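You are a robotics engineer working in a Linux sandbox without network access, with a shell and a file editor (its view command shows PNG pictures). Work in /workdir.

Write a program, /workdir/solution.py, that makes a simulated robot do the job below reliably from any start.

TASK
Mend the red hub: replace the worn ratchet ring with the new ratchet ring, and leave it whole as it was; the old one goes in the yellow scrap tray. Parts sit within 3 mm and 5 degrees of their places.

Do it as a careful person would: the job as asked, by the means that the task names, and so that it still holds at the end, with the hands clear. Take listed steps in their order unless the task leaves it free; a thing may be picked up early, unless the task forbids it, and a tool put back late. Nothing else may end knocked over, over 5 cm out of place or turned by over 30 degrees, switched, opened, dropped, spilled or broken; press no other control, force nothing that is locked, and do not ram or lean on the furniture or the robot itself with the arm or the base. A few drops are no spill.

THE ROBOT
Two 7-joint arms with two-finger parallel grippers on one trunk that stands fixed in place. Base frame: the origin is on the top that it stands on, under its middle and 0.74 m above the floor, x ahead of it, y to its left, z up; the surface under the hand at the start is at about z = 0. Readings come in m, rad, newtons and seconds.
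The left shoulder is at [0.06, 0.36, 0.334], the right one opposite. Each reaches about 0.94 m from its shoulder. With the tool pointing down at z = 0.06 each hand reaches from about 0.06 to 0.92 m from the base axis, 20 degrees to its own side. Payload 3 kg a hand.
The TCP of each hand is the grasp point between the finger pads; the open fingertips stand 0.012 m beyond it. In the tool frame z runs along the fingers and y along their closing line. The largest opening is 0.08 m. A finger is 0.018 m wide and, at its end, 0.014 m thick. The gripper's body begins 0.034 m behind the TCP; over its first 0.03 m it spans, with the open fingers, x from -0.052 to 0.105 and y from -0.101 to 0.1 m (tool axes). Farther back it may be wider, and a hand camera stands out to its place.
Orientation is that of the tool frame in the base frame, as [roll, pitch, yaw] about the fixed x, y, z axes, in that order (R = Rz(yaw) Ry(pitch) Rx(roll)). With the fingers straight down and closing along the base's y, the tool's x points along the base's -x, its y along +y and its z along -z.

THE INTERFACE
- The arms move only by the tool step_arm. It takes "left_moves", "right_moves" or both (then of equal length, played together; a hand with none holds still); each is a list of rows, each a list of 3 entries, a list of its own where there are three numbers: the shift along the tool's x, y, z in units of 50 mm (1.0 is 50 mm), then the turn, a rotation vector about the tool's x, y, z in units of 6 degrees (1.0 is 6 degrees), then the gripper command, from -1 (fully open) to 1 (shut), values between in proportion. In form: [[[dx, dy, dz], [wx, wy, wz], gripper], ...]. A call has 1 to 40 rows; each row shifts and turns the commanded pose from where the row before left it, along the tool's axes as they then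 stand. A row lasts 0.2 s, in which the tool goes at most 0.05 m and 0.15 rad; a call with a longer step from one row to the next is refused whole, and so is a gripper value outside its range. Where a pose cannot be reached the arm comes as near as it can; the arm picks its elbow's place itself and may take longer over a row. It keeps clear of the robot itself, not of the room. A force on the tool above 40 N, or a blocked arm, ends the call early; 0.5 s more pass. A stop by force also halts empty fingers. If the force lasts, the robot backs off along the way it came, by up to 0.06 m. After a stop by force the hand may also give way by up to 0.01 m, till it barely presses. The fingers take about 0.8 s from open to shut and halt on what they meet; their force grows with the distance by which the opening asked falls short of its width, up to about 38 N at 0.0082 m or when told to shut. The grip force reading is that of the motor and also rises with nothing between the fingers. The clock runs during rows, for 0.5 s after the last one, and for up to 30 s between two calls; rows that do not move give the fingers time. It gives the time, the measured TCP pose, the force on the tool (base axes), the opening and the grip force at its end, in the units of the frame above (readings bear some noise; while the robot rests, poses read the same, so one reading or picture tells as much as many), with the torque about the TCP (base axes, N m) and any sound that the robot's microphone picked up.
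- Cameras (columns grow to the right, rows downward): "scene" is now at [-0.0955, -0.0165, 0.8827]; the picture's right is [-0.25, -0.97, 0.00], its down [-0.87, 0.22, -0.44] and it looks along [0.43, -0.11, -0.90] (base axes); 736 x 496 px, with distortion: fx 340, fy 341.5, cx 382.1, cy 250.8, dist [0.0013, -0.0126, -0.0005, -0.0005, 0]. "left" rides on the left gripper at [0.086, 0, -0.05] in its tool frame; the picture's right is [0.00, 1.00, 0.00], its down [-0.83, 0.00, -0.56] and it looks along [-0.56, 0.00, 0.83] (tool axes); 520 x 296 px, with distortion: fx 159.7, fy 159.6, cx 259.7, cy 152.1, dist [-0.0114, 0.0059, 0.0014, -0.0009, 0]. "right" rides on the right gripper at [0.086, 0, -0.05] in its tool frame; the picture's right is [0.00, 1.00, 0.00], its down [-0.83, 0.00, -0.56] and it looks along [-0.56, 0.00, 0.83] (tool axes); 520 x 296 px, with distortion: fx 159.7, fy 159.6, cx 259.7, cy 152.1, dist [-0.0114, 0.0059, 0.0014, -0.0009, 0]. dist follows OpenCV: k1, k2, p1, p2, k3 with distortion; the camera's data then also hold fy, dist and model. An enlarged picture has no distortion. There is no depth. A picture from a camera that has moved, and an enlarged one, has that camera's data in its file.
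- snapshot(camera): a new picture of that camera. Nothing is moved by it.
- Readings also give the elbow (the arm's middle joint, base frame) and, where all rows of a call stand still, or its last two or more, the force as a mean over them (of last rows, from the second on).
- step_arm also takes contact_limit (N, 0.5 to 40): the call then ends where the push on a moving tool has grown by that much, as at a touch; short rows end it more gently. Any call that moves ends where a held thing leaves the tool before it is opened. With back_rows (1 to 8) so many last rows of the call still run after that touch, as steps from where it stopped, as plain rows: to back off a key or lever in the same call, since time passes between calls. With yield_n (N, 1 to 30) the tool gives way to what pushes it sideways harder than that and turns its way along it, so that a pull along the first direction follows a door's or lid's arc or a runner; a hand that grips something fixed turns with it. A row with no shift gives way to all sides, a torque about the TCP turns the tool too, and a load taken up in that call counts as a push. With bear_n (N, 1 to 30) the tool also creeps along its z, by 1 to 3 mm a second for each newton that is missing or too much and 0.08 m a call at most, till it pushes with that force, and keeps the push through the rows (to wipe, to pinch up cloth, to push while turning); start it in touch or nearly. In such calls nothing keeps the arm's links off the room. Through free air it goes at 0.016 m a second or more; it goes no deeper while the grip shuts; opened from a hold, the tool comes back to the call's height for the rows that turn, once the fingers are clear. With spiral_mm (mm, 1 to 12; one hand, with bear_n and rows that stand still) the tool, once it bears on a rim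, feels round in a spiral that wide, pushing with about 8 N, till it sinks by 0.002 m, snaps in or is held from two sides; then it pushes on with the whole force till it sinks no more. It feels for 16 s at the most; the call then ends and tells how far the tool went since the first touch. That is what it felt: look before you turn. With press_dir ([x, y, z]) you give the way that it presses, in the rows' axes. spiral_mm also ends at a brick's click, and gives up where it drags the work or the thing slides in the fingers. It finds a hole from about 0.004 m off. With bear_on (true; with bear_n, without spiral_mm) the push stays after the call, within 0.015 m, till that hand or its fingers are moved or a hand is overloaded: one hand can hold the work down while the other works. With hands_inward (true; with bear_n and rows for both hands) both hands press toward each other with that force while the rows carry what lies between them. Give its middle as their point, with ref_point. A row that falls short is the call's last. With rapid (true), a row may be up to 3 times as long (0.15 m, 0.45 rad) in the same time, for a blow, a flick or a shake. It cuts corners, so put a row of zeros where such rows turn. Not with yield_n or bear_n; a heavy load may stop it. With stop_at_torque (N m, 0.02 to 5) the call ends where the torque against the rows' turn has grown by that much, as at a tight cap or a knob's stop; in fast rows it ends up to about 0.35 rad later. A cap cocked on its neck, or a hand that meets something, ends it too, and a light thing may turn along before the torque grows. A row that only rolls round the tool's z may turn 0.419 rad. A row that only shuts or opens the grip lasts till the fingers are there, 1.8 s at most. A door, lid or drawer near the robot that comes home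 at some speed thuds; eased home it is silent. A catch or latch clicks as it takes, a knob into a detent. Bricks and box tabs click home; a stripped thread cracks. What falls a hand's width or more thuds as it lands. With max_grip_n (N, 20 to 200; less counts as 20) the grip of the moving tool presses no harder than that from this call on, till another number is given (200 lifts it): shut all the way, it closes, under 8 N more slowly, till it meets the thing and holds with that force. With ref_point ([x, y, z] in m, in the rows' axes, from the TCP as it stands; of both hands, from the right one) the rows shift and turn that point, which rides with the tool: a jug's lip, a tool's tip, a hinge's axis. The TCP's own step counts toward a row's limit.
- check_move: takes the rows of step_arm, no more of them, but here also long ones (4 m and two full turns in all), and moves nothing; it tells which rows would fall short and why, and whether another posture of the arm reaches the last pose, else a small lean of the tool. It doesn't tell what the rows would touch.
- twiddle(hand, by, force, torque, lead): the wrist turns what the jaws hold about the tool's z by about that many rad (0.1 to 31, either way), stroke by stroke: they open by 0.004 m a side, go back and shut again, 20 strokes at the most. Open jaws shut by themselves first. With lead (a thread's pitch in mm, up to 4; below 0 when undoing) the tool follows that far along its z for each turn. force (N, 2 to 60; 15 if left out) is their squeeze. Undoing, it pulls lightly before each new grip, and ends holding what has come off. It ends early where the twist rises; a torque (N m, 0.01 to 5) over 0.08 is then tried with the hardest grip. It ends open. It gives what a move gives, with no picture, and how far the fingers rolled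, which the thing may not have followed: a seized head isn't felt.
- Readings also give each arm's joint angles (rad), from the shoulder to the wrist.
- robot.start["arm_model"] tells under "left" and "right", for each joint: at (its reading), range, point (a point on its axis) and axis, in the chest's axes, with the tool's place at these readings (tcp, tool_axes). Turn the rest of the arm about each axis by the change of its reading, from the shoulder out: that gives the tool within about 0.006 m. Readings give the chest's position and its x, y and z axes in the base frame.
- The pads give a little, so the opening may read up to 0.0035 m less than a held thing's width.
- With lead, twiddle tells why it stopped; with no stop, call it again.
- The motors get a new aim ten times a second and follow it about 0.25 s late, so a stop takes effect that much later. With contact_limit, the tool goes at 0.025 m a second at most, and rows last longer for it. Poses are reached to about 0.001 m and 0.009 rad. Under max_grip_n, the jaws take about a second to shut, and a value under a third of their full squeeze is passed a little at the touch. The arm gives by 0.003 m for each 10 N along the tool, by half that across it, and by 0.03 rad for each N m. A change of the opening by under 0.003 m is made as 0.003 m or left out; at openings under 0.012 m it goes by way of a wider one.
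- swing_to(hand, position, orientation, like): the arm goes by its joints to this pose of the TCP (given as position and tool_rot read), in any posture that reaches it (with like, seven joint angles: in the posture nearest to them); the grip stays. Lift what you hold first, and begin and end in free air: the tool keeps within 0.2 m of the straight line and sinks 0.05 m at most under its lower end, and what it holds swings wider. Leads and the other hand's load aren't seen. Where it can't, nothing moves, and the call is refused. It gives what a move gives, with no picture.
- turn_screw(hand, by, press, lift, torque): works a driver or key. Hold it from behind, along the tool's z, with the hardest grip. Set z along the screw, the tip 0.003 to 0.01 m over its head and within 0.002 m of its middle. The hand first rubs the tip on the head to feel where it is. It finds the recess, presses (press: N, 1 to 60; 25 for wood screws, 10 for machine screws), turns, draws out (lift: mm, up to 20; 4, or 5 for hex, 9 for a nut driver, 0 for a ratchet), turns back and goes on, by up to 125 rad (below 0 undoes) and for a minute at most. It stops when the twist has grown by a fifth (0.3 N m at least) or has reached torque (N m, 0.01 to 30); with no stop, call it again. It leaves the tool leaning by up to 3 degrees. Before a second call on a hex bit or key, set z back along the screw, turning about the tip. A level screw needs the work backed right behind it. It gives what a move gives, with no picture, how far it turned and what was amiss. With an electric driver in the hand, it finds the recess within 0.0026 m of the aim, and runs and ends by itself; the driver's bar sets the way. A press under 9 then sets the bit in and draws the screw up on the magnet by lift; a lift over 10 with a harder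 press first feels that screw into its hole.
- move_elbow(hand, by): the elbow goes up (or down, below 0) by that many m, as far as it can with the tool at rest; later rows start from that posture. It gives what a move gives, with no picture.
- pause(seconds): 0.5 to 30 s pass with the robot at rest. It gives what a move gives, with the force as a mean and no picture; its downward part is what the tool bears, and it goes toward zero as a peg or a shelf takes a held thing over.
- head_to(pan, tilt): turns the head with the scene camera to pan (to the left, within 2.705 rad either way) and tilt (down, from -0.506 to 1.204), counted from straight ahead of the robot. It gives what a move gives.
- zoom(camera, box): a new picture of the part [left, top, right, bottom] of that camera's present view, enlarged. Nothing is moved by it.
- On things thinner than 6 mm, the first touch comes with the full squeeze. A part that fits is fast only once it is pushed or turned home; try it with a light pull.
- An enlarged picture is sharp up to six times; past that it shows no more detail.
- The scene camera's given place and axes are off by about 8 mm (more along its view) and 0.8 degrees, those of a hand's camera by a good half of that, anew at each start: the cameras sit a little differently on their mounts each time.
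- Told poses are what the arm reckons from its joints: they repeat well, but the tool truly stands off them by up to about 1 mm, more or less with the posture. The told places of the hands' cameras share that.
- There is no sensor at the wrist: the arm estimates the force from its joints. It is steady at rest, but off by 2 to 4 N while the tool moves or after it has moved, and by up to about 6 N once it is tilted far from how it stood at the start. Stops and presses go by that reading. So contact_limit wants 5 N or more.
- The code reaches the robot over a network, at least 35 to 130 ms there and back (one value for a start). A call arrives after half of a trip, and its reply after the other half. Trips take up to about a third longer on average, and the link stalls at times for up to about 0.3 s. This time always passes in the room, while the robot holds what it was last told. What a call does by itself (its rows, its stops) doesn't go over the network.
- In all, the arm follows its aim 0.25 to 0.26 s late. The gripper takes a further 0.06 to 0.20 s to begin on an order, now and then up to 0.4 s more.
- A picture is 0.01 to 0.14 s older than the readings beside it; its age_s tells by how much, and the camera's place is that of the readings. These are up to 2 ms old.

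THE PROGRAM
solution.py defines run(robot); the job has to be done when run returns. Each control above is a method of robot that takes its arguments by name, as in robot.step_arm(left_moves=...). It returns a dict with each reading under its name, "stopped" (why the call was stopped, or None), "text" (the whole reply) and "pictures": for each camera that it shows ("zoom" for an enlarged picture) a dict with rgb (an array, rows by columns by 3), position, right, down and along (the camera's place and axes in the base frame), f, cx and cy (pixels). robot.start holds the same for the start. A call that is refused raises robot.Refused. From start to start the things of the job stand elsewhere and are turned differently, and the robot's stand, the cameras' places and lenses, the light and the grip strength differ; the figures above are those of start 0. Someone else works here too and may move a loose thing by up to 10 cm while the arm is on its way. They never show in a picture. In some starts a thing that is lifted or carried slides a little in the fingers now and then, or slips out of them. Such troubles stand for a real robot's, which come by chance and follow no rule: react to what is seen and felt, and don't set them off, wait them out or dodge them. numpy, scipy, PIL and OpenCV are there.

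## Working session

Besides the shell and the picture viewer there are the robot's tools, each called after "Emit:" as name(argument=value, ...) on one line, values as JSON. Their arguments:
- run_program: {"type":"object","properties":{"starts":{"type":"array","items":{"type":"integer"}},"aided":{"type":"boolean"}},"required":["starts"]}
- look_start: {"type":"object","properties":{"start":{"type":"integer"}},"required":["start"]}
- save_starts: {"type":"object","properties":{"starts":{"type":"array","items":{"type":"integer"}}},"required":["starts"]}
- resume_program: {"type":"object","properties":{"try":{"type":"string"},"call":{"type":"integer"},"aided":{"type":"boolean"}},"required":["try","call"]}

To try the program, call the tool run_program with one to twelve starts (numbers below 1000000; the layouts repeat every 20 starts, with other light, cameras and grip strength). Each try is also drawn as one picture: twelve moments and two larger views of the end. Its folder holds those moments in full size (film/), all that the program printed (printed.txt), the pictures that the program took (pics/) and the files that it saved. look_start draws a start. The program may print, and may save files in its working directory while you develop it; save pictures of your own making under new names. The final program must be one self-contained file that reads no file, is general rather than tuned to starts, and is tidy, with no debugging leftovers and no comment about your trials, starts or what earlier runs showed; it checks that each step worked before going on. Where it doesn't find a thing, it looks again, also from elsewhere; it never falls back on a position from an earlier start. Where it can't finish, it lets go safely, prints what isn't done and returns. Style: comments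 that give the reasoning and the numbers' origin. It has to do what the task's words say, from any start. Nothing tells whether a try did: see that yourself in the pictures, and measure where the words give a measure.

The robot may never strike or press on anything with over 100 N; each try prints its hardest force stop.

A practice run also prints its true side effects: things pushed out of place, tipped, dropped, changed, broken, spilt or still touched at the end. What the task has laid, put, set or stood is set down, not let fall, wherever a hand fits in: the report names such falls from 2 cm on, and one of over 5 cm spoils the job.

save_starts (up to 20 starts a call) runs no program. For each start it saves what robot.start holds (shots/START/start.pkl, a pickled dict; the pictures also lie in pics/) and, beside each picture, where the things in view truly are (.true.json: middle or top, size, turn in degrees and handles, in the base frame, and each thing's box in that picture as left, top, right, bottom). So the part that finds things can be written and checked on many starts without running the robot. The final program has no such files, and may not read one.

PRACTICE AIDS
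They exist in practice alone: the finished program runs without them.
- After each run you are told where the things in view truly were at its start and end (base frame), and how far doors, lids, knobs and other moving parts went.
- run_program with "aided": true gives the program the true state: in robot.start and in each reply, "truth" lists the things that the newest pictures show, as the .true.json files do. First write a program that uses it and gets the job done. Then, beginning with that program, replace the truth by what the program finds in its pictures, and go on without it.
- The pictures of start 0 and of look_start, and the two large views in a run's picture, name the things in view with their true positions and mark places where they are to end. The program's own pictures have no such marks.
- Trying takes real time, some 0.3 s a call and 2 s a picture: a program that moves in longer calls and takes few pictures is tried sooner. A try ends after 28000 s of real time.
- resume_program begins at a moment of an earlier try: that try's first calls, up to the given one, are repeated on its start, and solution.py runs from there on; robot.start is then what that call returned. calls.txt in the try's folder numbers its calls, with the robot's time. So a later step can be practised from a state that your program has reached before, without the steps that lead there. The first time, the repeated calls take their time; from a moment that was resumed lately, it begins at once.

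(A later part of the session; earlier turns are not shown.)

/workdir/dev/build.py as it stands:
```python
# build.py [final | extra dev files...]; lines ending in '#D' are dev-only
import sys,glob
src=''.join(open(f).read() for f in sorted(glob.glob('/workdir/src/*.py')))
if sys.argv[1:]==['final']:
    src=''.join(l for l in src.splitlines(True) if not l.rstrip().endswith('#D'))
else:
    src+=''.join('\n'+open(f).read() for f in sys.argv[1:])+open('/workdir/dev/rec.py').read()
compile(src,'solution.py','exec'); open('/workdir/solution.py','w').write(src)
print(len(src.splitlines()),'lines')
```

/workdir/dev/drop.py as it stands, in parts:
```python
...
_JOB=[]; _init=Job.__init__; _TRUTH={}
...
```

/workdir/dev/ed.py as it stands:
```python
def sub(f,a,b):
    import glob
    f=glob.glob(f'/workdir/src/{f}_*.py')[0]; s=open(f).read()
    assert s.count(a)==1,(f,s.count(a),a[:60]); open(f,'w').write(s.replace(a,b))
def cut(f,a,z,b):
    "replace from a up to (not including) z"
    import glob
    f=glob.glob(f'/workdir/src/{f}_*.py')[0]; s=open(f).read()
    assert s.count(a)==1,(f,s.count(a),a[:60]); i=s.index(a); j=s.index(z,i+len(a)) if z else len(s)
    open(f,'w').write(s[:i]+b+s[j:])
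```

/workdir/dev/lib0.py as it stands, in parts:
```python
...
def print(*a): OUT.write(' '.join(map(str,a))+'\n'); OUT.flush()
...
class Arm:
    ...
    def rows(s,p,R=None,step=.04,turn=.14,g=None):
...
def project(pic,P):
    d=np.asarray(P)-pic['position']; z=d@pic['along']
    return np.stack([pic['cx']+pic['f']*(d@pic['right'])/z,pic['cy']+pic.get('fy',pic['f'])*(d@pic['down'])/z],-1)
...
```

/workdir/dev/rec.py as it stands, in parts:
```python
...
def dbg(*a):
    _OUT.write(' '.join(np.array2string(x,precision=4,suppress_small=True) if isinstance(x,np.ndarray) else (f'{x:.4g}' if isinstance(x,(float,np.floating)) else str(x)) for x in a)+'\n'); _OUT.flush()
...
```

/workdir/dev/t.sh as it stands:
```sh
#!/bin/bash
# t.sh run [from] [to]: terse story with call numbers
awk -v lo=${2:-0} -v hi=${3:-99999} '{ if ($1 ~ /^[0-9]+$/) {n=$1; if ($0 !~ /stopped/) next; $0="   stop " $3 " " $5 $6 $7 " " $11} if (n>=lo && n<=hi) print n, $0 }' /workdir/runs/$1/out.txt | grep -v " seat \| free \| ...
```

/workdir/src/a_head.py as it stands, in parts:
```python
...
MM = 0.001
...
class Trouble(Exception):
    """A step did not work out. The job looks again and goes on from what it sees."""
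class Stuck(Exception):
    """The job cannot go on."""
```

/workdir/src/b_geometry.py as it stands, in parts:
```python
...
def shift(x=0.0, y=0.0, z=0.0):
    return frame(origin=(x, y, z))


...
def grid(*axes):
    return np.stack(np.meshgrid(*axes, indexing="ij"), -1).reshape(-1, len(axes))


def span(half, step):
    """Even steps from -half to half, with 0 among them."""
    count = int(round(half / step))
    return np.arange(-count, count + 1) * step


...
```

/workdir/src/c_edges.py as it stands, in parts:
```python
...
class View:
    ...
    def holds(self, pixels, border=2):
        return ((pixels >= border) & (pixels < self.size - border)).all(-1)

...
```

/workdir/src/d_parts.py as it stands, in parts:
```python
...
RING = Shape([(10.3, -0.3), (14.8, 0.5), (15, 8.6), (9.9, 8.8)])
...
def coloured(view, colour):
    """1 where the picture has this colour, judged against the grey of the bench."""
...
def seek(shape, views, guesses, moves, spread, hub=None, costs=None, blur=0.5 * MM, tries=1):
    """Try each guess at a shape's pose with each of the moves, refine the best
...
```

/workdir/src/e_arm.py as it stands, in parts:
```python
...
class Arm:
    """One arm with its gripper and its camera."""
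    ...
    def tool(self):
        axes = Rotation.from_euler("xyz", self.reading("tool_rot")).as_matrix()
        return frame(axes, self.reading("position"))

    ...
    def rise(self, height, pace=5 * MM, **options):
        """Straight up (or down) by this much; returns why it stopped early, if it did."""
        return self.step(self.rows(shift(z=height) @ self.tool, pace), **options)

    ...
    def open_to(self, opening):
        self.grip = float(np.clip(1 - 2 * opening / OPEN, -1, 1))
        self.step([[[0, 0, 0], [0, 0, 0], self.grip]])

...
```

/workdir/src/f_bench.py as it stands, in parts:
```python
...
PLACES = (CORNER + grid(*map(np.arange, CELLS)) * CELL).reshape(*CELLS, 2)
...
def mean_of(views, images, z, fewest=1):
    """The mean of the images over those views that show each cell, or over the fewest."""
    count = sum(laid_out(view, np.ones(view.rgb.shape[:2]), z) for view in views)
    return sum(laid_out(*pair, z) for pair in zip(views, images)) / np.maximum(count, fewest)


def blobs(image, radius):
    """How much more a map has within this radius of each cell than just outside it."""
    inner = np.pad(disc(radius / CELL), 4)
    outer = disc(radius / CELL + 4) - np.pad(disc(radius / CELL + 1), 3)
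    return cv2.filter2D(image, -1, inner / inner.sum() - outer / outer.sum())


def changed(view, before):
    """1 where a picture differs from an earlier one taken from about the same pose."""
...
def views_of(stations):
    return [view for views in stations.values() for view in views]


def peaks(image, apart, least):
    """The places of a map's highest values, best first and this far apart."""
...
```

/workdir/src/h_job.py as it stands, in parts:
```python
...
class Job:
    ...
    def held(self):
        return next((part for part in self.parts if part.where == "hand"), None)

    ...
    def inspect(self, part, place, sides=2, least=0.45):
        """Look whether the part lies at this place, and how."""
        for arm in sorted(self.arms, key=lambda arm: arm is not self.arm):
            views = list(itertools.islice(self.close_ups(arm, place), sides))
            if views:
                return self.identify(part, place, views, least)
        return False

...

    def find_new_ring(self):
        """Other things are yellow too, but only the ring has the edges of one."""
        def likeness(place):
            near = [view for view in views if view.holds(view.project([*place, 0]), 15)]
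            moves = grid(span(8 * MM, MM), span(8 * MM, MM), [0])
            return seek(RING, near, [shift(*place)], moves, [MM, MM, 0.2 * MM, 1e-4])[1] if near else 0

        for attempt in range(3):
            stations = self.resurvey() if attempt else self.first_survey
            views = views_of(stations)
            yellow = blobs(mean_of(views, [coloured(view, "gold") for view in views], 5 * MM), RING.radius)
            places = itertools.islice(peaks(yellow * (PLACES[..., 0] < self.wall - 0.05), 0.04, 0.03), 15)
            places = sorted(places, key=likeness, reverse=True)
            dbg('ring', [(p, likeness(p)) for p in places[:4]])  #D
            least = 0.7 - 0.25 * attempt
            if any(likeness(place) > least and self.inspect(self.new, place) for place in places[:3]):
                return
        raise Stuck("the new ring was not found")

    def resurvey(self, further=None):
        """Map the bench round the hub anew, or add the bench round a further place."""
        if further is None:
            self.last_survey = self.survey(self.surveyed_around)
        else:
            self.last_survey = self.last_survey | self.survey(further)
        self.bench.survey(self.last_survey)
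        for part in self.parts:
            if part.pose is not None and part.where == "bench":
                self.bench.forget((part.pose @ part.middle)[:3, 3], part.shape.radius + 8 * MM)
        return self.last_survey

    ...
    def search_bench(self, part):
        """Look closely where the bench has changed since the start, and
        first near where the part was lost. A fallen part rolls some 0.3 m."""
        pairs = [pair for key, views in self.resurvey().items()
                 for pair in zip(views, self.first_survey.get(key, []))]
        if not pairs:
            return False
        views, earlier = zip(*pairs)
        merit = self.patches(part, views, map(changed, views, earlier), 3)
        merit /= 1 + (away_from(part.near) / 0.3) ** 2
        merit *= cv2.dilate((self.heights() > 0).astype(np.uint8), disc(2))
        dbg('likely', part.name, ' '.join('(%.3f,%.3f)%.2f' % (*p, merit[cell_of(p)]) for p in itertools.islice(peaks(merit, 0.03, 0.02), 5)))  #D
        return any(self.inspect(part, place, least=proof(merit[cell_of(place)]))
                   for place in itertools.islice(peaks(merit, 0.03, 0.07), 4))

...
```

```bash
cd /workdir && grep -h "^ring \[" runs/02[2-9]*/out.txt runs/030*/out.txt | python3 -c "
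import sys,re
a=[[float(x) for x in re.findall(r'float\d+\((-?[\d.e-]+)\)',l)] for l in sys.stdin]
print(sorted(round(x[0],2) for x in a)); print(sorted(round(x[1],2) for x in a if len(x)>1))"; dev/t.sh 030_start47 | sed -n '/grip new/,$p' | head -12; grep -A8 "grip new ring" runs/030_start47/out.txt | head -3;  grep -B3 -A3 "left the tool" runs/030_start47/out.txt | cut -c1-170
```

```text
[0.7, 0.72, 0.74, 0.75, 0.8, 0.84, 0.85, 0.85, 0.85, 0.86, 0.86, 0.86, 0.86, 0.87, 0.87, 0.87, 0.87, 0.87, 0.87, 0.87, 0.88, 0.88, 0.88, 0.89, 0.89, 0.89, 0.89, 0.89, 0.89, 0.89, 0.9, 0.9, 0.9, 0.9, 0.9, 0.9, 0.9, 0.9, 0.9, 0.9, 0.9, 0.9, 0.9, 0.91, 0.91, 0.91, 0.91, 0.91, 0.91, 0.91, 0.91, 0.92, 0.92, 0.92, 0.93]
[0.41, 0.42, 0.43, 0.43, 0.46, 0.46, 0.46, 0.47, 0.48, 0.49, 0.5, 0.5, 0.51, 0.51, 0.51, 0.51, 0.52, 0.53, 0.53, 0.54, 0.54, 0.54, 0.54, 0.55, 0.55, 0.55, 0.56, 0.56, 0.56, 0.56, 0.56, 0.56, 0.57, 0.57, 0.57, 0.57, 0.57, 0.58, 0.58, 0.59, 0.59, 0.59, 0.59, 0.59, 0.6, 0.6, 0.6, 0.6, 0.6, 0.6, 0.6, 0.6, 0.61, 0.61, 0.62]
211 grip new ring right [0.396 0.105 0.016] [15. 15.]
223 teeth 0.000 0.856
230 stop r [0.395,0.105,0.112] 0
266 likely new ring (0.324,0.156)0.16 (0.440,-0.112)0.13 (0.396,-0.096)0.08 (0.296,0.192)0.08 (0.288,0.136)0.07
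336 afar new ring 
336 ## the new ring was not found
378 likely new ring (0.324,0.156)0.16 (0.440,-0.112)0.14 (0.288,0.136)0.08 (0.396,-0.096)0.08 (0.296,0.192)0.08
445 afar new ring (0.012,0.492)0.03 (0.280,0.688)0.03 (0.364,0.676)0.03 (0.252,-0.720)0.02
445 ## the new ring was not found
487 likely new ring (0.324,0.156)0.17 (0.440,-0.112)0.13 (0.396,-0.096)0.08 (0.288,0.136)0.08 (0.296,0.192)0.07
551 afar new ring (0.012,-0.492)0.08 (0.012,0.492)0.05 (0.292,-0.564)0.03 (0.364,0.676)0.03 (0.048,0.540)0.02
551 ## the new ring was not found
   grip new ring right [0.3966 0.1054 0.0165] [15. 15.]
  212 step_ r 309.8 [0.3091, 0.0341, 0.2996] [-0.6, -0.9, 1.0] 0.0415 [0.83, -0.21, 0.17] 
  213 swing r 311 [0.3538, 0.0725, 0.3032] [0.2, -0.7, 0.4] 0.0415 [0.81, 0.0, 0.14] 
  227 step_ r 339.8 [0.3965, 0.1054, 0.0158] [1.4, -1.5, 1.6] 0.0289 [0.87, 0.68, 0.04] 
  228 step_ r 341.8 [0.3962, 0.1049, 0.0297] [0.1, -1.6, -0.3] 0.0289 [0.87, 0.65, 0.04] 
  229 step_ r 343 [0.3961, 0.1056, 0.042] [-0.6, -0.7, 0.2] 0.0289 [0.87, 0.62, 0.04] 
  230 step_ r 344.3 [0.3957, 0.1052, 0.1129] [1.1, -2.0, 0.4] 0 [0.87, 0.47, 0.03] stopped in row 4 (right hand): the held thing left the tool; the comma
## the part slipped out of the fingers
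  232 step_ r 349.2 [0.3957, 0.1052, 0.1126] [1.2, -2.1, 0.3] 0.0418 [0.87, 0.47, 0.03] 
  233 step_ r 351 [0.3953, 0.1049, 0.1578] [0.1, -1.8, 0.7] 0.0418 [0.87, 0.39, 0.03] 
```

```bash
cd /workdir && cat > /tmp/e.py <<'EOF'
exec(open('dev/ed.py').read())
cut('h','    def find_new_ring(self):','    def resurvey(','''    def spot_new_ring(self, stations, least=0.66):
        """Other things are yellow too. But in a survey their edges agree with
        a ring's by about 0.6 at the most, and the ring's own by 0.7 to 0.9."""
        def likeness(place):
            near = [view for view in views if view.holds(view.project([*place, 0]), 15)]
            moves = grid(span(8 * MM, MM), span(8 * MM, MM), [0])
            return seek(RING, near, [shift(*place)], moves, [MM, MM, 0.2 * MM, 1e-4])[1] if near else 0

        views = views_of(stations)
        yellow = blobs(mean_of(views, [coloured(view, "gold") for view in views], 5 * MM), RING.radius)
        places = itertools.islice(peaks(yellow * (PLACES[..., 0] < self.wall - 0.05), 0.04, 0.03), 15)
        places = sorted(places, key=likeness, reverse=True)
        dbg('ring', [(p, likeness(p)) for p in places[:4]])  #D
        return any(likeness(place) > least and self.inspect(self.new, place) for place in places[:3])

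    def find_new_ring(self):
        """Before anything is taken apart. It gets two more looks, each less choosy."""
        if not (self.spot_new_ring(self.first_survey)
                or any(self.spot_new_ring(self.resurvey(), least) for least in (0.45, 0.2))):
            raise Stuck("the new ring was not found")

''')
sub('h','''        pairs = [pair for key, views in self.resurvey().items()
                 for pair in zip(views, self.first_survey.get(key, []))]
''','''        stations = self.resurvey()
        # The new ring may have fallen back to where it lay, and then nothing has changed.
        if part is self.new and self.spot_new_ring(stations):
            return True
        pairs = [pair for key in stations for pair in zip(stations[key], self.first_survey.get(key, []))]
''')
EOF
python3 /tmp/e.py
cat > dev/drop2.py <<'EOF'
# slips at any moment of a step: the rows are cut at a random place and the fingers open a little
DROP_N=0
_step=Arm.step; _D2={}; _IN=[0]
def _st(s,rows,**o):
    job=_JOB[0]; p=job.held()
    if p and not _IN[0] and s.opening<p.gripped+.002 and s.grip==1 and len(rows)>1 and _D2.get(p.name,0)<2 and _r.random()<SLIP_P.get(p.name,0):
        _IN[0]=1
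        try:
            st=_step(s,rows[:_r.randint(1,len(rows))],**o)
            if st: return st
            _D2[p.name]=_D2.get(p.name,0)+1; dbg('## DROP',p.name,s.tool[:3,3])
            s.open_to(s.opening+.007); s.rise(min(.045,.5-s.tool[2,3]),15*MM); s.open_to(0)
        finally: _IN[0]=0
        raise Trouble("the part slipped out of the fingers")
    return _step(s,rows,**o)
Arm.step=_st
SLIP_P={'end cap':.08,'freehub body':.06,'spring':.08,'worn ring':.14,'new ring':.18}
EOF
python3 dev/build.py dev/drop.py dev/drop2.py
grep -h -B1 "left the tool" runs/0{1,2,3}*/out.txt | grep -v "^--" | awk '{print $1,$2,$5,$6,$7,$11}' | paste - - | head -40
```

```text
2067 lines
230 step_ [0.4342, 0.1276, 0.213] 0.029	231 swing [0.3717, 0.0857, 0.2177] 0
144 step_ [0.2605, 0.0839, 0.1565] 0.0347	145 step_ [0.2612, 0.0842, 0.1889] 0.0003
759 step_ [0.368, 0.2516, 0.0138] 0.029	760 step_ [0.3677, 0.2521, 0.0276] 0
105 swing [0.2534, 0.0193, 0.2312] 0.0213	106 swing [0.2402, -0.0444, 0.2258] 0
158 step_ [0.3094, -0.1149, 0.1578] 0.0343	159 step_ [0.309, -0.1149, 0.1888] 0
232 step_ [0.3096, 0.0346, 0.2345] 0.0347	233 swing [0.3003, -0.0311, 0.2397] 0
down freehub [ 0.2084 -0.0866 ]	547 step_ [0.355, -0.0278, 0.1554] 0
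153 step_ [0.3087, -0.2147, 0.1577] 0.0346	154 step_ [0.3087, -0.2148, 0.1886] 0
168 step_ [0.2591, 0.0843, 0.236] 0.035	169 swing [0.312, 0.1629, 0.2423] 0
1648 step_ [0.2667, -0.0898, 0.0388] 0.0248	1649 step_ [0.2665, -0.0905, 0.0975] 0
139 swing [0.3066, -0.2035, 0.2389] 0.0347	140 swing [0.2999, -0.1583, 0.2371] 0
478 step_ [0.3378, -0.1401, 0.0405] 0.0209	479 step_ [0.3374, -0.1399, 0.1864] 0
197 swing [0.2236, -0.1071, 0.2273] 0.0285	199 step_ [0.224, -0.1088, 0.1548] 0
308 step_ [0.2055, -0.1524, 0.0403] 0.029	309 step_ [0.2055, -0.1524, 0.1299] 0
390 step_ [0.2846, -0.1106, 0.0401] 0.0242	391 step_ [0.2846, -0.1099, 0.1353] 0
142 swing [0.3362, -0.0869, 0.2348] 0.0349	144 step_ [0.3361, -0.0877, 0.1397] 0
329 step_ [0.3344, -0.0909, 0.2222] 0.0349	330 swing [0.3281, -0.1407, 0.2236] 0
557 step_ [0.3362, -0.0874, 0.0501] 0.0347	558 step_ [0.3357, -0.0876, 0.2223] 0
265 step_ [0.2664, -0.0902, 0.0386] 0.0244	266 step_ [0.2665, -0.0902, 0.1161] 0
370 step_ [0.3687, 0.2322, 0.0503] 0.035	371 step_ [0.3684, 0.2324, 0.1588] 0
135 swing [0.2918, 0.1634, 0.2354] 0.0347	137 step_ [0.292, 0.1637, 0.0693] 0.0164
262 step_ [0.3969, 0.106, 0.0408] 0.029	263 step_ [0.3965, 0.1055, 0.1239] 0
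463 swing [0.3214, 0.1582, 0.1786] 0.0339	464 swing [0.3325, 0.1572, 0.1786] 0
163 swing [0.3353, -0.1539, 0.2255] 0.0244	164 swing [0.3513, -0.0967, 0.2235] 0
271 step_ [0.2931, 0.1645, 0.0503] 0.035	272 step_ [0.2929, 0.1642, 0.1269] 0
down freehub [0.3444 0.1601 0.0334] 	334 step_ [0.2475, 0.1891, 0.2171] 0.0038
down freehub [0.3241 0.164 0.032 ]	534 step_ [0.2085, 0.1183, 0.2181] 0.0061
225 step_ [0.1896, -0.0425, 0.0287] 0.029	226 step_ [0.1897, -0.0426, 0.0405] 0
373 step_ [0.3114, 0.1922, 0.0273] 0.0245	374 step_ [0.3113, 0.1921, 0.0391] 0
490 step_ [0.2187, -0.2708, 0.213] 0.0287	491 swing [0.2862, -0.2669, 0.2132] 0
583 step_ [0.3046, -0.1488, 0.211] 0.0248	584 swing [0.3102, -0.2093, 0.2131] 0
696 swing [0.3838, -0.2287, 0.34] 0.0342	697 swing [0.3854, -0.161, 0.3357] 0
137 swing [0.4114, -0.0841, 0.2349] 0.0347	139 step_ [0.4119, -0.0837, 0.078] 0
250 step_ [0.1898, 0.0583, 0.2398] 0.0244	251 step_ [0.1903, 0.0585, 0.1107] 0
down worn [ 0.4131 -0.3488 -15.]	482 step_ [0.2076, -0.1319, 0.2058] 0
841 step_ [0.3804, -0.1062, 0.2232] 0.0348	842 swing [0.3525, -0.1579, 0.223] 0
229 step_ [0.3961, 0.1056, 0.042] 0.0289	230 step_ [0.3957, 0.1052, 0.1129] 0
free 82    	149 step_ [0.3125, 0.1923, 0.0579] 0.0064
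```

Emit:
run_program(starts=[147,148,149,150,151,152,153,154], aided=true)

```text
start 147: the program ran to its end; ended at 842 s after 628 calls; force stops 0; side effects: none; picture: runs/031_start147/film.png
truly, at the start (base frame, m): new ratchet ring middle [0.4, 0.105, 0.005], turned -89.0 degrees; black freehub body middle [0.31, 0.035, 0.14], turned -90.0 degrees; axle end cap middle [0.31, 0.035, 0.168], turned -90.0 degrees; scrap top [0.42, -0.11, 0.004], turned -90.0 degrees; hub service leaflet middle [0.606, -0.044, 0.133], turned -85.0 degrees; bike computer middle [0.49, 0.29, 0.009], turned -90.0 degrees
truly, at the end (base frame, m): new ratchet ring middle [0.31, 0.035, 0.124], turned -109.0 degrees; black freehub body middle [0.31, 0.035, 0.14], turned -69.0 degrees; axle end cap middle [0.31, 0.035, 0.168], turned -90.0 degrees; worn ratchet ring middle [0.416, -0.108, 0.009], turned -90.0 degrees; scrap top [0.42, -0.11, 0.004], turned -90.0 degrees
the part slipped out of the fingers
looking for the freehub body
the part slipped out of the fingers
looking for the new ring
the part slipped out of the fingers
looking for the new ring
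the part slipped out of the fingers
looking for the spring
the part slipped out of the fingers
looking for the end cap
The hub is mended, and the worn ring lies in the scrap tray.

start 148: the program ran to its end; ended at 822 s after 620 calls; force stops 0; side effects: none; picture: runs/031_start148/film.png
truly, at the start (base frame, m): new ratchet ring middle [0.331, -0.07, 0.005], turned -160.0 degrees; black freehub body middle [0.31, -0.215, 0.14], turned -90.0 degrees; axle end cap middle [0.31, -0.215, 0.168], turned -90.0 degrees; scrap top [0.42, -0.36, 0.004], turned -90.0 degrees; hub service leaflet middle [0.615, -0.271, 0.133], turned -85.0 degrees; seventeen-tooth sprocket middle [0.331, -0.485, 0.046], turned 180.0 degrees; twenty-one-tooth sprocket middle [0.332, -0.525, 0.054], turned 180.0 degrees; bike computer middle [0.49, 0.04, 0.009], turned -90.0 degrees; sprocket cluster middle [0.33, -0.606, 0.072], turned 90.0 degrees; fifteen-tooth sprocket middle [0.33, -0.564, 0.042], turned -90.0 degrees; yellow scrap tray middle [0.42, -0.36, 0.015], turned -90.0 degrees; short silver riser middle [0.38, 0.04, 0.005], turned -90.0 degrees; nineteen-tooth sprocket middle [0.332, -0.645, 0.05], turned 180.0 degrees; sprocket holder middle [0.33, -0.565, 0.019], turned -90.0 degrees; grey arm pad middle [0.39, 0.127, 0.011], turned -90.0 degrees
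truly, at the end (base frame, m): black freehub body middle [0.31, -0.215, 0.14], turned -90.0 degrees; axle end cap middle [0.31, -0.215, 0.168], turned -90.0 degrees; worn ratchet ring middle [0.412, -0.337, 0.009], turned -135.0 degrees; scrap top [0.42, -0.36, 0.004], turned -90.0 degrees
the part slipped out of the fingers
looking for the new ring
the part slipped out of the fingers
looking for the spring
the part slipped out of the fingers
looking for the end cap
the part slipped out of the fingers
looking for the end cap
The hub is mended, and the worn ring lies in the scrap tray.

start 149: the program ran to its end; ended at 708 s after 486 calls; force stops 0; side effects: none; picture: runs/031_start149/film.png
truly, at the start (base frame, m): new ratchet ring middle [0.2, -0.145, 0.005], turned 51.0 degrees; black freehub body middle [0.31, -0.215, 0.14], turned -90.0 degrees; axle end cap middle [0.31, -0.215, 0.168], turned -90.0 degrees; scrap top [0.42, -0.36, 0.004], turned -90.0 degrees; sprocket cluster middle [0.33, -0.606, 0.072], turned 90.0 degrees; twenty-one-tooth sprocket middle [0.332, -0.525, 0.054], turned 180.0 degrees; seventeen-tooth sprocket middle [0.331, -0.485, 0.046], turned 180.0 degrees; fifteen-tooth sprocket middle [0.33, -0.564, 0.042], turned -90.0 degrees; bike computer middle [0.49, 0.04, 0.009], turned -90.0 degrees; hub service leaflet middle [0.588, -0.293, 0.133], turned -91.0 degrees; nineteen-tooth sprocket middle [0.332, -0.645, 0.05], turned 180.0 degrees; sprocket holder middle [0.33, -0.565, 0.019], turned -90.0 degrees; yellow scrap tray middle [0.42, -0.36, 0.015], turned -90.0 degrees; short silver riser middle [0.38, 0.04, 0.005], turned -90.0 degrees; grey arm pad middle [0.39, 0.127, 0.011], turned -90.0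 degrees
truly, at the end (base frame, m): black freehub body middle [0.31, -0.215, 0.14], turned -18.0 degrees; axle end cap middle [0.31, -0.215, 0.168], turned -105.0 degrees; worn ratchet ring middle [0.407, -0.34, 0.009], turned 104.0 degrees; scrap top [0.42, -0.36, 0.004], turned -90.0 degrees
the part slipped out of the fingers
looking for the end cap
the part slipped out of the fingers
looking for the spring
the part slipped out of the fingers
looking for the worn ring
the part slipped out of the fingers
looking for the freehub body
The hub is mended, and the worn ring lies in the scrap tray.

start 150: the program ran to its end; ended at 1306 s after 951 calls; force stops 0; side effects: none; picture: runs/031_start150/film.png
truly, at the start (base frame, m): new ratchet ring middle [0.189, -0.042, 0.005], turned 88.0 degrees; black freehub body middle [0.31, -0.115, 0.14], turned -90.0 degrees; axle end cap middle [0.31, -0.115, 0.168], turned -90.0 degrees; scrap top [0.42, -0.26, 0.004], turned -90.0 degrees; sprocket cluster middle [0.33, -0.506, 0.072], turned 90.0 degrees; twenty-one-tooth sprocket middle [0.332, -0.425, 0.054], turned 180.0 degrees; nineteen-tooth sprocket middle [0.332, -0.545, 0.05], turned 180.0 degrees; fifteen-tooth sprocket middle [0.33, -0.464, 0.042], turned -90.0 degrees; seventeen-tooth sprocket middle [0.331, -0.385, 0.046], turned 180.0 degrees; sprocket holder middle [0.33, -0.465, 0.019], turned -90.0 degrees; cassette leaflet middle [0.634, -0.655, 0.133], turned -90.0 degrees; yellow scrap tray middle [0.42, -0.26, 0.015], turned -90.0 degrees
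truly, at the end (base frame, m): new ratchet ring middle [0.31, -0.115, 0.124], turned 87.0 degrees; ratchet spring middle [0.31, -0.115, 0.132], turned 96.0 degrees; black freehub body middle [0.335, 0.011, 0.02], turned -150.0 degrees; axle end cap middle [0.243, 0.054, 0.008], turned -135.0 degrees; worn ratchet ring middle [0.416, -0.259, 0.009], turned -95.0 degrees; scrap top [0.42, -0.26, 0.004], turned -90.0 degrees
the part slipped out of the fingers
looking for the end cap
the part slipped out of the fingers
looking for the worn ring
the part slipped out of the fingers
looking for the worn ring
the part slipped out of the fingers
looking for the new ring
the part slipped out of the fingers
looking for the new ring
the spring is no longer where it was
looking for the spring
the part slipped out of the fingers
looking for the spring
the spring is no longer where it was
looking for the spring
the fingers missed the spring
looking for the spring
the spring is no longer where it was
looking for the spring
the spring is no longer where it was
looking for the spring
the spring is no longer where it was
the job has stopped: the spring did not get to the hub
Not done: the spring has to go on the hub.
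Not done: the freehub body has to go on the hub.
Not done: the end cap has to go on the hub.
Not done: the end cap has to be pressed home.

start 151: the program ran to its end; ended at 674 s after 523 calls; force stops 0; side effects: none; picture: runs/031_start151/film.png
truly, at the start (base frame, m): new ratchet ring middle [0.26, -0.046, 0.005], turned -178.0 degrees; black freehub body middle [0.31, 0.035, 0.14], turned -90.0 degrees; axle end cap middle [0.31, 0.035, 0.168], turned -90.0 degrees; scrap top [0.42, -0.11, 0.004], turned -90.0 degrees; hub service leaflet middle [0.626, -0.059, 0.133], turned -89.0 degrees; twenty-one-tooth sprocket middle [0.332, -0.275, 0.054], turned 180.0 degrees; sprocket cluster middle [0.33, -0.356, 0.072], turned 90.0 degrees; seventeen-tooth sprocket middle [0.331, -0.235, 0.046], turned 180.0 degrees; fifteen-tooth sprocket middle [0.33, -0.315, 0.042], turned -90.0 degrees; bike computer middle [0.49, 0.29, 0.009], turned -90.0 degrees; yellow scrap tray middle [0.42, -0.11, 0.015], turned -90.0 degrees; cassette leaflet middle [0.633, -0.505, 0.133], turned -90.0 degrees; nineteen-tooth sprocket middle [0.332, -0.395, 0.05], turned 180.0 degrees
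truly, at the end (base frame, m): black freehub body middle [0.31, 0.035, 0.14], turned -89.0 degrees; axle end cap middle [0.31, 0.035, 0.168], turned -89.0 degrees; worn ratchet ring middle [0.415, -0.111, 0.009], turned -93.0 degrees; scrap top [0.42, -0.11, 0.004], turned -90.0 degrees
the part slipped out of the fingers
looking for the new ring
the part slipped out of the fingers
looking for the new ring
the part slipped out of the fingers
looking for the spring
The hub is mended, and the worn ring lies in the scrap tray.

start 152: the program ran to its end; ended at 672 s after 474 calls; force stops 0; side effects: none; picture: runs/031_start152/film.png
truly, at the start (base frame, m): new ratchet ring middle [0.352, -0.008, 0.005], turned 110.0 degrees; black freehub body middle [0.31, -0.115, 0.14], turned -90.0 degrees; axle end cap middle [0.31, -0.115, 0.168], turned -90.0 degrees; scrap top [0.42, -0.26, 0.004], turned -90.0 degrees; hub service leaflet middle [0.587, -0.17, 0.133], turned -90.0 degrees; sprocket cluster middle [0.33, -0.506, 0.072], turned 90.0 degrees; twenty-one-tooth sprocket middle [0.332, -0.425, 0.054], turned 180.0 degrees; seventeen-tooth sprocket middle [0.331, -0.385, 0.046], turned 180.0 degrees; bike computer middle [0.49, 0.14, 0.009], turned -90.0 degrees; fifteen-tooth sprocket middle [0.33, -0.464, 0.042], turned -90.0 degrees; short silver riser middle [0.38, 0.14, 0.005], turned -90.0 degrees; nineteen-tooth sprocket middle [0.332, -0.545, 0.05], turned 180.0 degrees; sprocket holder middle [0.33, -0.465, 0.019], turned -90.0 degrees
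truly, at the end (base frame, m): new ratchet ring middle [0.31, -0.115, 0.124], turned 80.0 degrees; black freehub body middle [0.31, -0.115, 0.14], turned -90.0 degrees; axle end cap middle [0.31, -0.115, 0.168], turned -93.0 degrees; worn ratchet ring middle [0.416, -0.26, 0.009], turned -90.0 degrees; scrap top [0.42, -0.26, 0.004], turned -90.0 degrees
the part slipped out of the fingers
looking for the end cap
the part slipped out of the fingers
looking for the end cap
The hub is mended, and the worn ring lies in the scrap tray.

start 153: the program ran to its end; ended at 832 s after 577 calls; force stops 0; side effects: none; picture: runs/031_start153/film.png
truly, at the start (base frame, m): new ratchet ring middle [0.21, -0.234, 0.005], turned -153.0 degrees; black freehub body middle [0.31, -0.215, 0.14], turned -90.0 degrees; axle end cap middle [0.31, -0.215, 0.168], turned -90.0 degrees; scrap top [0.42, -0.36, 0.004], turned -90.0 degrees; sprocket cluster middle [0.33, -0.606, 0.072], turned 90.0 degrees; twenty-one-tooth sprocket middle [0.332, -0.525, 0.054], turned 180.0 degrees; seventeen-tooth sprocket middle [0.331, -0.485, 0.046], turned 180.0 degrees; fifteen-tooth sprocket middle [0.33, -0.564, 0.042], turned -90.0 degrees; nineteen-tooth sprocket middle [0.332, -0.645, 0.05], turned 180.0 degrees; sprocket holder middle [0.33, -0.565, 0.019], turned -90.0 degrees; hub service leaflet middle [0.613, -0.245, 0.133], turned -97.0 degrees; yellow scrap tray middle [0.42, -0.36, 0.015], turned -90.0 degrees
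truly, at the end (base frame, m): black freehub body middle [0.31, -0.215, 0.14], turned -90.0 degrees; axle end cap middle [0.31, -0.215, 0.168], turned -90.0 degrees; worn ratchet ring middle [0.416, -0.36, 0.009], turned -84.0 degrees; scrap top [0.42, -0.36, 0.004], turned -90.0 degrees
the part slipped out of the fingers
looking for the end cap
the part slipped out of the fingers
looking for the spring
the part slipped out of the fingers
looking for the worn ring
the part slipped out of the fingers
looking for the worn ring
the part slipped out of the fingers
looking for the new ring
The hub is mended, and the worn ring lies in the scrap tray.

start 154: the program ran to its end; ended at 770 s after 608 calls; force stops 0; side effects: none; picture: runs/031_start154/film.png
truly, at the start (base frame, m): new ratchet ring middle [0.374, -0.043, 0.005], turned 1.0 degrees; black freehub body middle [0.31, -0.115, 0.14], turned -90.0 degrees; axle end cap middle [0.31, -0.115, 0.168], turned -90.0 degrees; scrap top [0.42, -0.26, 0.004], turned -90.0 degrees; hub service leaflet middle [0.635, -0.131, 0.133], turned -89.0 degrees; bike computer middle [0.49, 0.14, 0.009], turned -90.0 degrees; sprocket cluster middle [0.33, -0.506, 0.072], turned 90.0 degrees; twenty-one-tooth sprocket middle [0.332, -0.425, 0.054], turned 180.0 degrees; seventeen-tooth sprocket middle [0.331, -0.385, 0.046], turned 180.0 degrees; fifteen-tooth sprocket middle [0.33, -0.464, 0.042], turned -90.0 degrees; nineteen-tooth sprocket middle [0.332, -0.545, 0.05], turned 180.0 degrees; short silver riser middle [0.38, 0.14, 0.005], turned -90.0 degrees
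truly, at the end (base frame, m): black freehub body middle [0.31, -0.115, 0.14], turned -91.0 degrees; axle end cap middle [0.31, -0.115, 0.168], turned -144.0 degrees; worn ratchet ring middle [0.416, -0.259, 0.009], turned -90.0 degrees; scrap top [0.42, -0.261, 0.004], turned -90.0 degrees
the part slipped out of the fingers
looking for the end cap
the part slipped out of the fingers
looking for the new ring
the part slipped out of the fingers
looking for the new ring
the end cap is no longer where it was
looking for the end cap
the part slipped out of the fingers
looking for the end cap
The hub is mended, and the worn ring lies in the scrap tray.
```

```bash
cd /workdir && python3 dev/build.py final; X=zzz dev/t.sh 031_start150 | sed -n '/DROP spring/,$p' | head -50
```

```text
1959 lines
614 ## DROP spring [0.309 -0.115 0.143]
651 likely spring (0.364,0.008)0.41 (0.332,-0.016)0.36 (0.336,0.040)0.23 (0.252,0.036)0.17 (0.348,-0.072)0.16
662 shows spring 0.383 0.334 [0.351 0.015 0.014] 92.08
662 ## WRONG identify spring [44.9 131.4 -117.8] lean 92 true [0.31, -0.115, 0.132] 0
662 grip spring left [0.364 0.018 0.019 ] [30. 50.075]
670 shows spring 0.295 0.193 [0.354 0.018 0.014] 92.1
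670 ## MISSED check spring None
670 ## the spring is no longer where it was
702 likely spring (0.364,0.004)0.48 (0.340,-0.016)0.36 (0.336,0.040)0.28 (0.252,0.036)0.18 (0.348,-0.072)0.15
713 shows spring 0.389 0.464 [0.351 0.013 0.014] 90.77
713 ## WRONG identify spring [45. 129.5 -117.4] lean 91 true [0.31, -0.115, 0.132] 0
713 grip spring left [0.366 0.016 0.017] [39. -30.773]
727 shows spring 0.255 0.414 [0.345 0.012 0.014] 90.83
727 ## MISSED check spring None
733 ## the fingers missed the spring
765 likely spring (0.364,0.004)0.50 (0.332,-0.016)0.40 (0.332,0.040)0.27 (0.252,0.036)0.18 (0.348,-0.072)0.15
778 shows spring 0.460 0.848 [0.349 0.001 0.011] 88.8
778 ## WRONG identify spring [42.6 114. -118.9] lean 89 true [0.31, -0.115, 0.132] 0
778 grip spring right [0.354 -0.002 0.02 ] [18. 52.803]
814 shows spring 0.257 0.214 [0.345 0.003 0.013 ] 88.73
814 ## MISSED check spring ([0.31, -0.115, 0.132], 0)
814 ## the spring is no longer where it was
860 likely spring (0.364,0.004)0.51 (0.332,-0.016)0.42 (0.332,0.040)0.27 (0.264,0.052)0.19 (0.348,-0.072)0.16
873 shows spring 0.424 0.435 [0.349 0.007 0.014 ] 90.13
873 ## WRONG identify spring [41.7 120.3 -118. ] lean 90 true [0.31, -0.115, 0.132] 0
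873 grip spring left [0.357 0.003 0.017] [45. 45.]
887 shows spring 0.228 0.191 [0.341 0.005 0.014 ] 90.09
887 ## MISSED check spring None
887 ## the spring is no longer where it was
919 likely spring (0.364,0.008)0.50 (0.332,-0.016)0.39 (0.332,0.040)0.29 (0.264,0.052)0.21 (0.348,-0.072)0.15
932 shows spring 0.387 0.517 [0.355 0.016 0.012] 88.15
932 ## WRONG identify spring [41.7 131.2 -118.9] lean 88 true [0.31, -0.115, 0.132] 0
932 grip spring left [0.356 0.017 0.015] [15. 15.]
943 shows spring 0.337 0 [0.349 0.014 0.013 ] 88.14
943 ## MISSED check spring None
943 ## the spring is no longer where it was
943 ## the job has stopped: the spring did not get to the hub
943 Traceback (most recent call last):
943 File "solution.py", line 1965, in reported
943 yield
943 File "solution.py", line 1974, in run
943 job.mend()
943 ~~~~~~~~^^
943 File "solution.py", line 1933, in mend
943 self.bring(part, "hub")
943 ~~~~~~~~~~^^^^^^^^^^^^^
943 File "solution.py", line 1917, in bring
943 raise Stuck(f"the {part.name} did not get to the {goal}")
943 <run_path>.Stuck: the spring did not get to the hub
943 
```

```bash
cd /workdir && cat > dev/idstat.py <<'EOF'
import glob,re,collections
D=collections.defaultdict(list)
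for f in sorted(glob.glob('runs/0[23]*/out.txt')):
    L=open(f).read().split('\n'); last=None
    for l in L:
        m=re.match(r'   shows (.*?) ([\d.e-]+) ([\d.e-]+) \[.*\] ([\d.e-]+)',l)
        if m: last=m
        m=re.match(r'## (RIGHT|WRONG) identify (.*?) \[(.*?)\]',l)
        if m and last:
            e=max(abs(float(x)) for x in m[3].split())
            ln=float(last[4]); k='flat' if ln<10 or ln>170 else 'side'
            D[m[2],k,'ok' if e<6 else 'BAD'].append('%.2f/%.1f'%(float(last[2]),float(last[3])))
for k in sorted(D): print(k,len(D[k]),*sorted(D[k])[:14])
EOF
python3 dev/idstat.py; grep " zoom" runs/031_start150/out.txt | awk '$1>651 && $1<780 {printf "%s ", $1}'
```

```text
('end cap', 'flat', 'ok') 17 0.70/0.9 0.70/1.0 0.71/1.0 0.74/1.0 0.76/1.0 0.76/1.0 0.77/0.9 0.78/1.0 0.79/0.9 0.79/1.0 0.79/1.0 0.80/1.0 0.80/1.0 0.81/1.0
('end cap', 'side', 'BAD') 1 0.46/1.0
('end cap', 'side', 'ok') 13 0.52/1.0 0.53/1.0 0.55/1.0 0.55/1.0 0.57/1.0 0.57/1.0 0.58/1.0 0.58/1.0 0.59/1.0 0.61/1.0 0.62/1.0 0.67/0.9 0.68/0.9
('freehub body', 'flat', 'ok') 6 0.58/1.0 0.74/0.7 0.83/0.5 0.84/0.6 0.84/0.7 0.86/0.6
('freehub body', 'side', 'ok') 19 0.53/0.7 0.54/0.6 0.55/0.6 0.55/0.6 0.55/0.6 0.55/0.6 0.56/0.5 0.56/0.6 0.58/0.8 0.61/0.6 0.61/0.7 0.62/0.6 0.62/0.7 0.63/0.6
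('new ring', 'flat', 'ok') 51 0.59/0.9 0.66/0.7 0.71/0.9 0.74/0.8 0.74/0.9 0.74/0.9 0.75/0.9 0.75/0.9 0.75/1.0 0.76/1.0 0.76/1.0 0.76/1.0 0.77/0.9 0.77/0.9
('new ring', 'side', 'ok') 3 0.48/0.9 0.58/0.9 0.77/0.9
('spring', 'flat', 'ok') 20 0.55/1.0 0.56/0.8 0.63/1.0 0.64/1.0 0.64/1.0 0.65/1.0 0.67/1.0 0.67/1.0 0.67/1.0 0.69/1.0 0.69/1.0 0.70/1.0 0.71/1.0 0.73/1.0
('spring', 'side', 'BAD') 5 0.38/0.3 0.39/0.5 0.39/0.5 0.42/0.4 0.46/0.8
('spring', 'side', 'ok') 3 0.62/1.0 0.67/1.0 0.70/1.0
('worn ring', 'flat', 'BAD') 1 0.44/0.6
('worn ring', 'flat', 'ok') 30 0.48/0.7 0.53/0.6 0.64/0.7 0.65/0.9 0.66/0.6 0.66/0.8 0.69/0.7 0.69/0.7 0.69/0.9 0.70/0.6 0.70/0.8 0.71/0.7 0.72/0.7 0.73/0.8
('worn ring', 'side', 'ok') 4 0.52/0.9 0.53/0.9 0.61/0.9 0.64/0.9
659 662 670 675 676 677 678 682 683 684 685 687 688 689 690 693 694 695 696 699 700 701 702 710 713 727 738 739 740 741 745 746 747 748 750 751 752 753 756 757 758 759 762 763 764 765 773 778 
```

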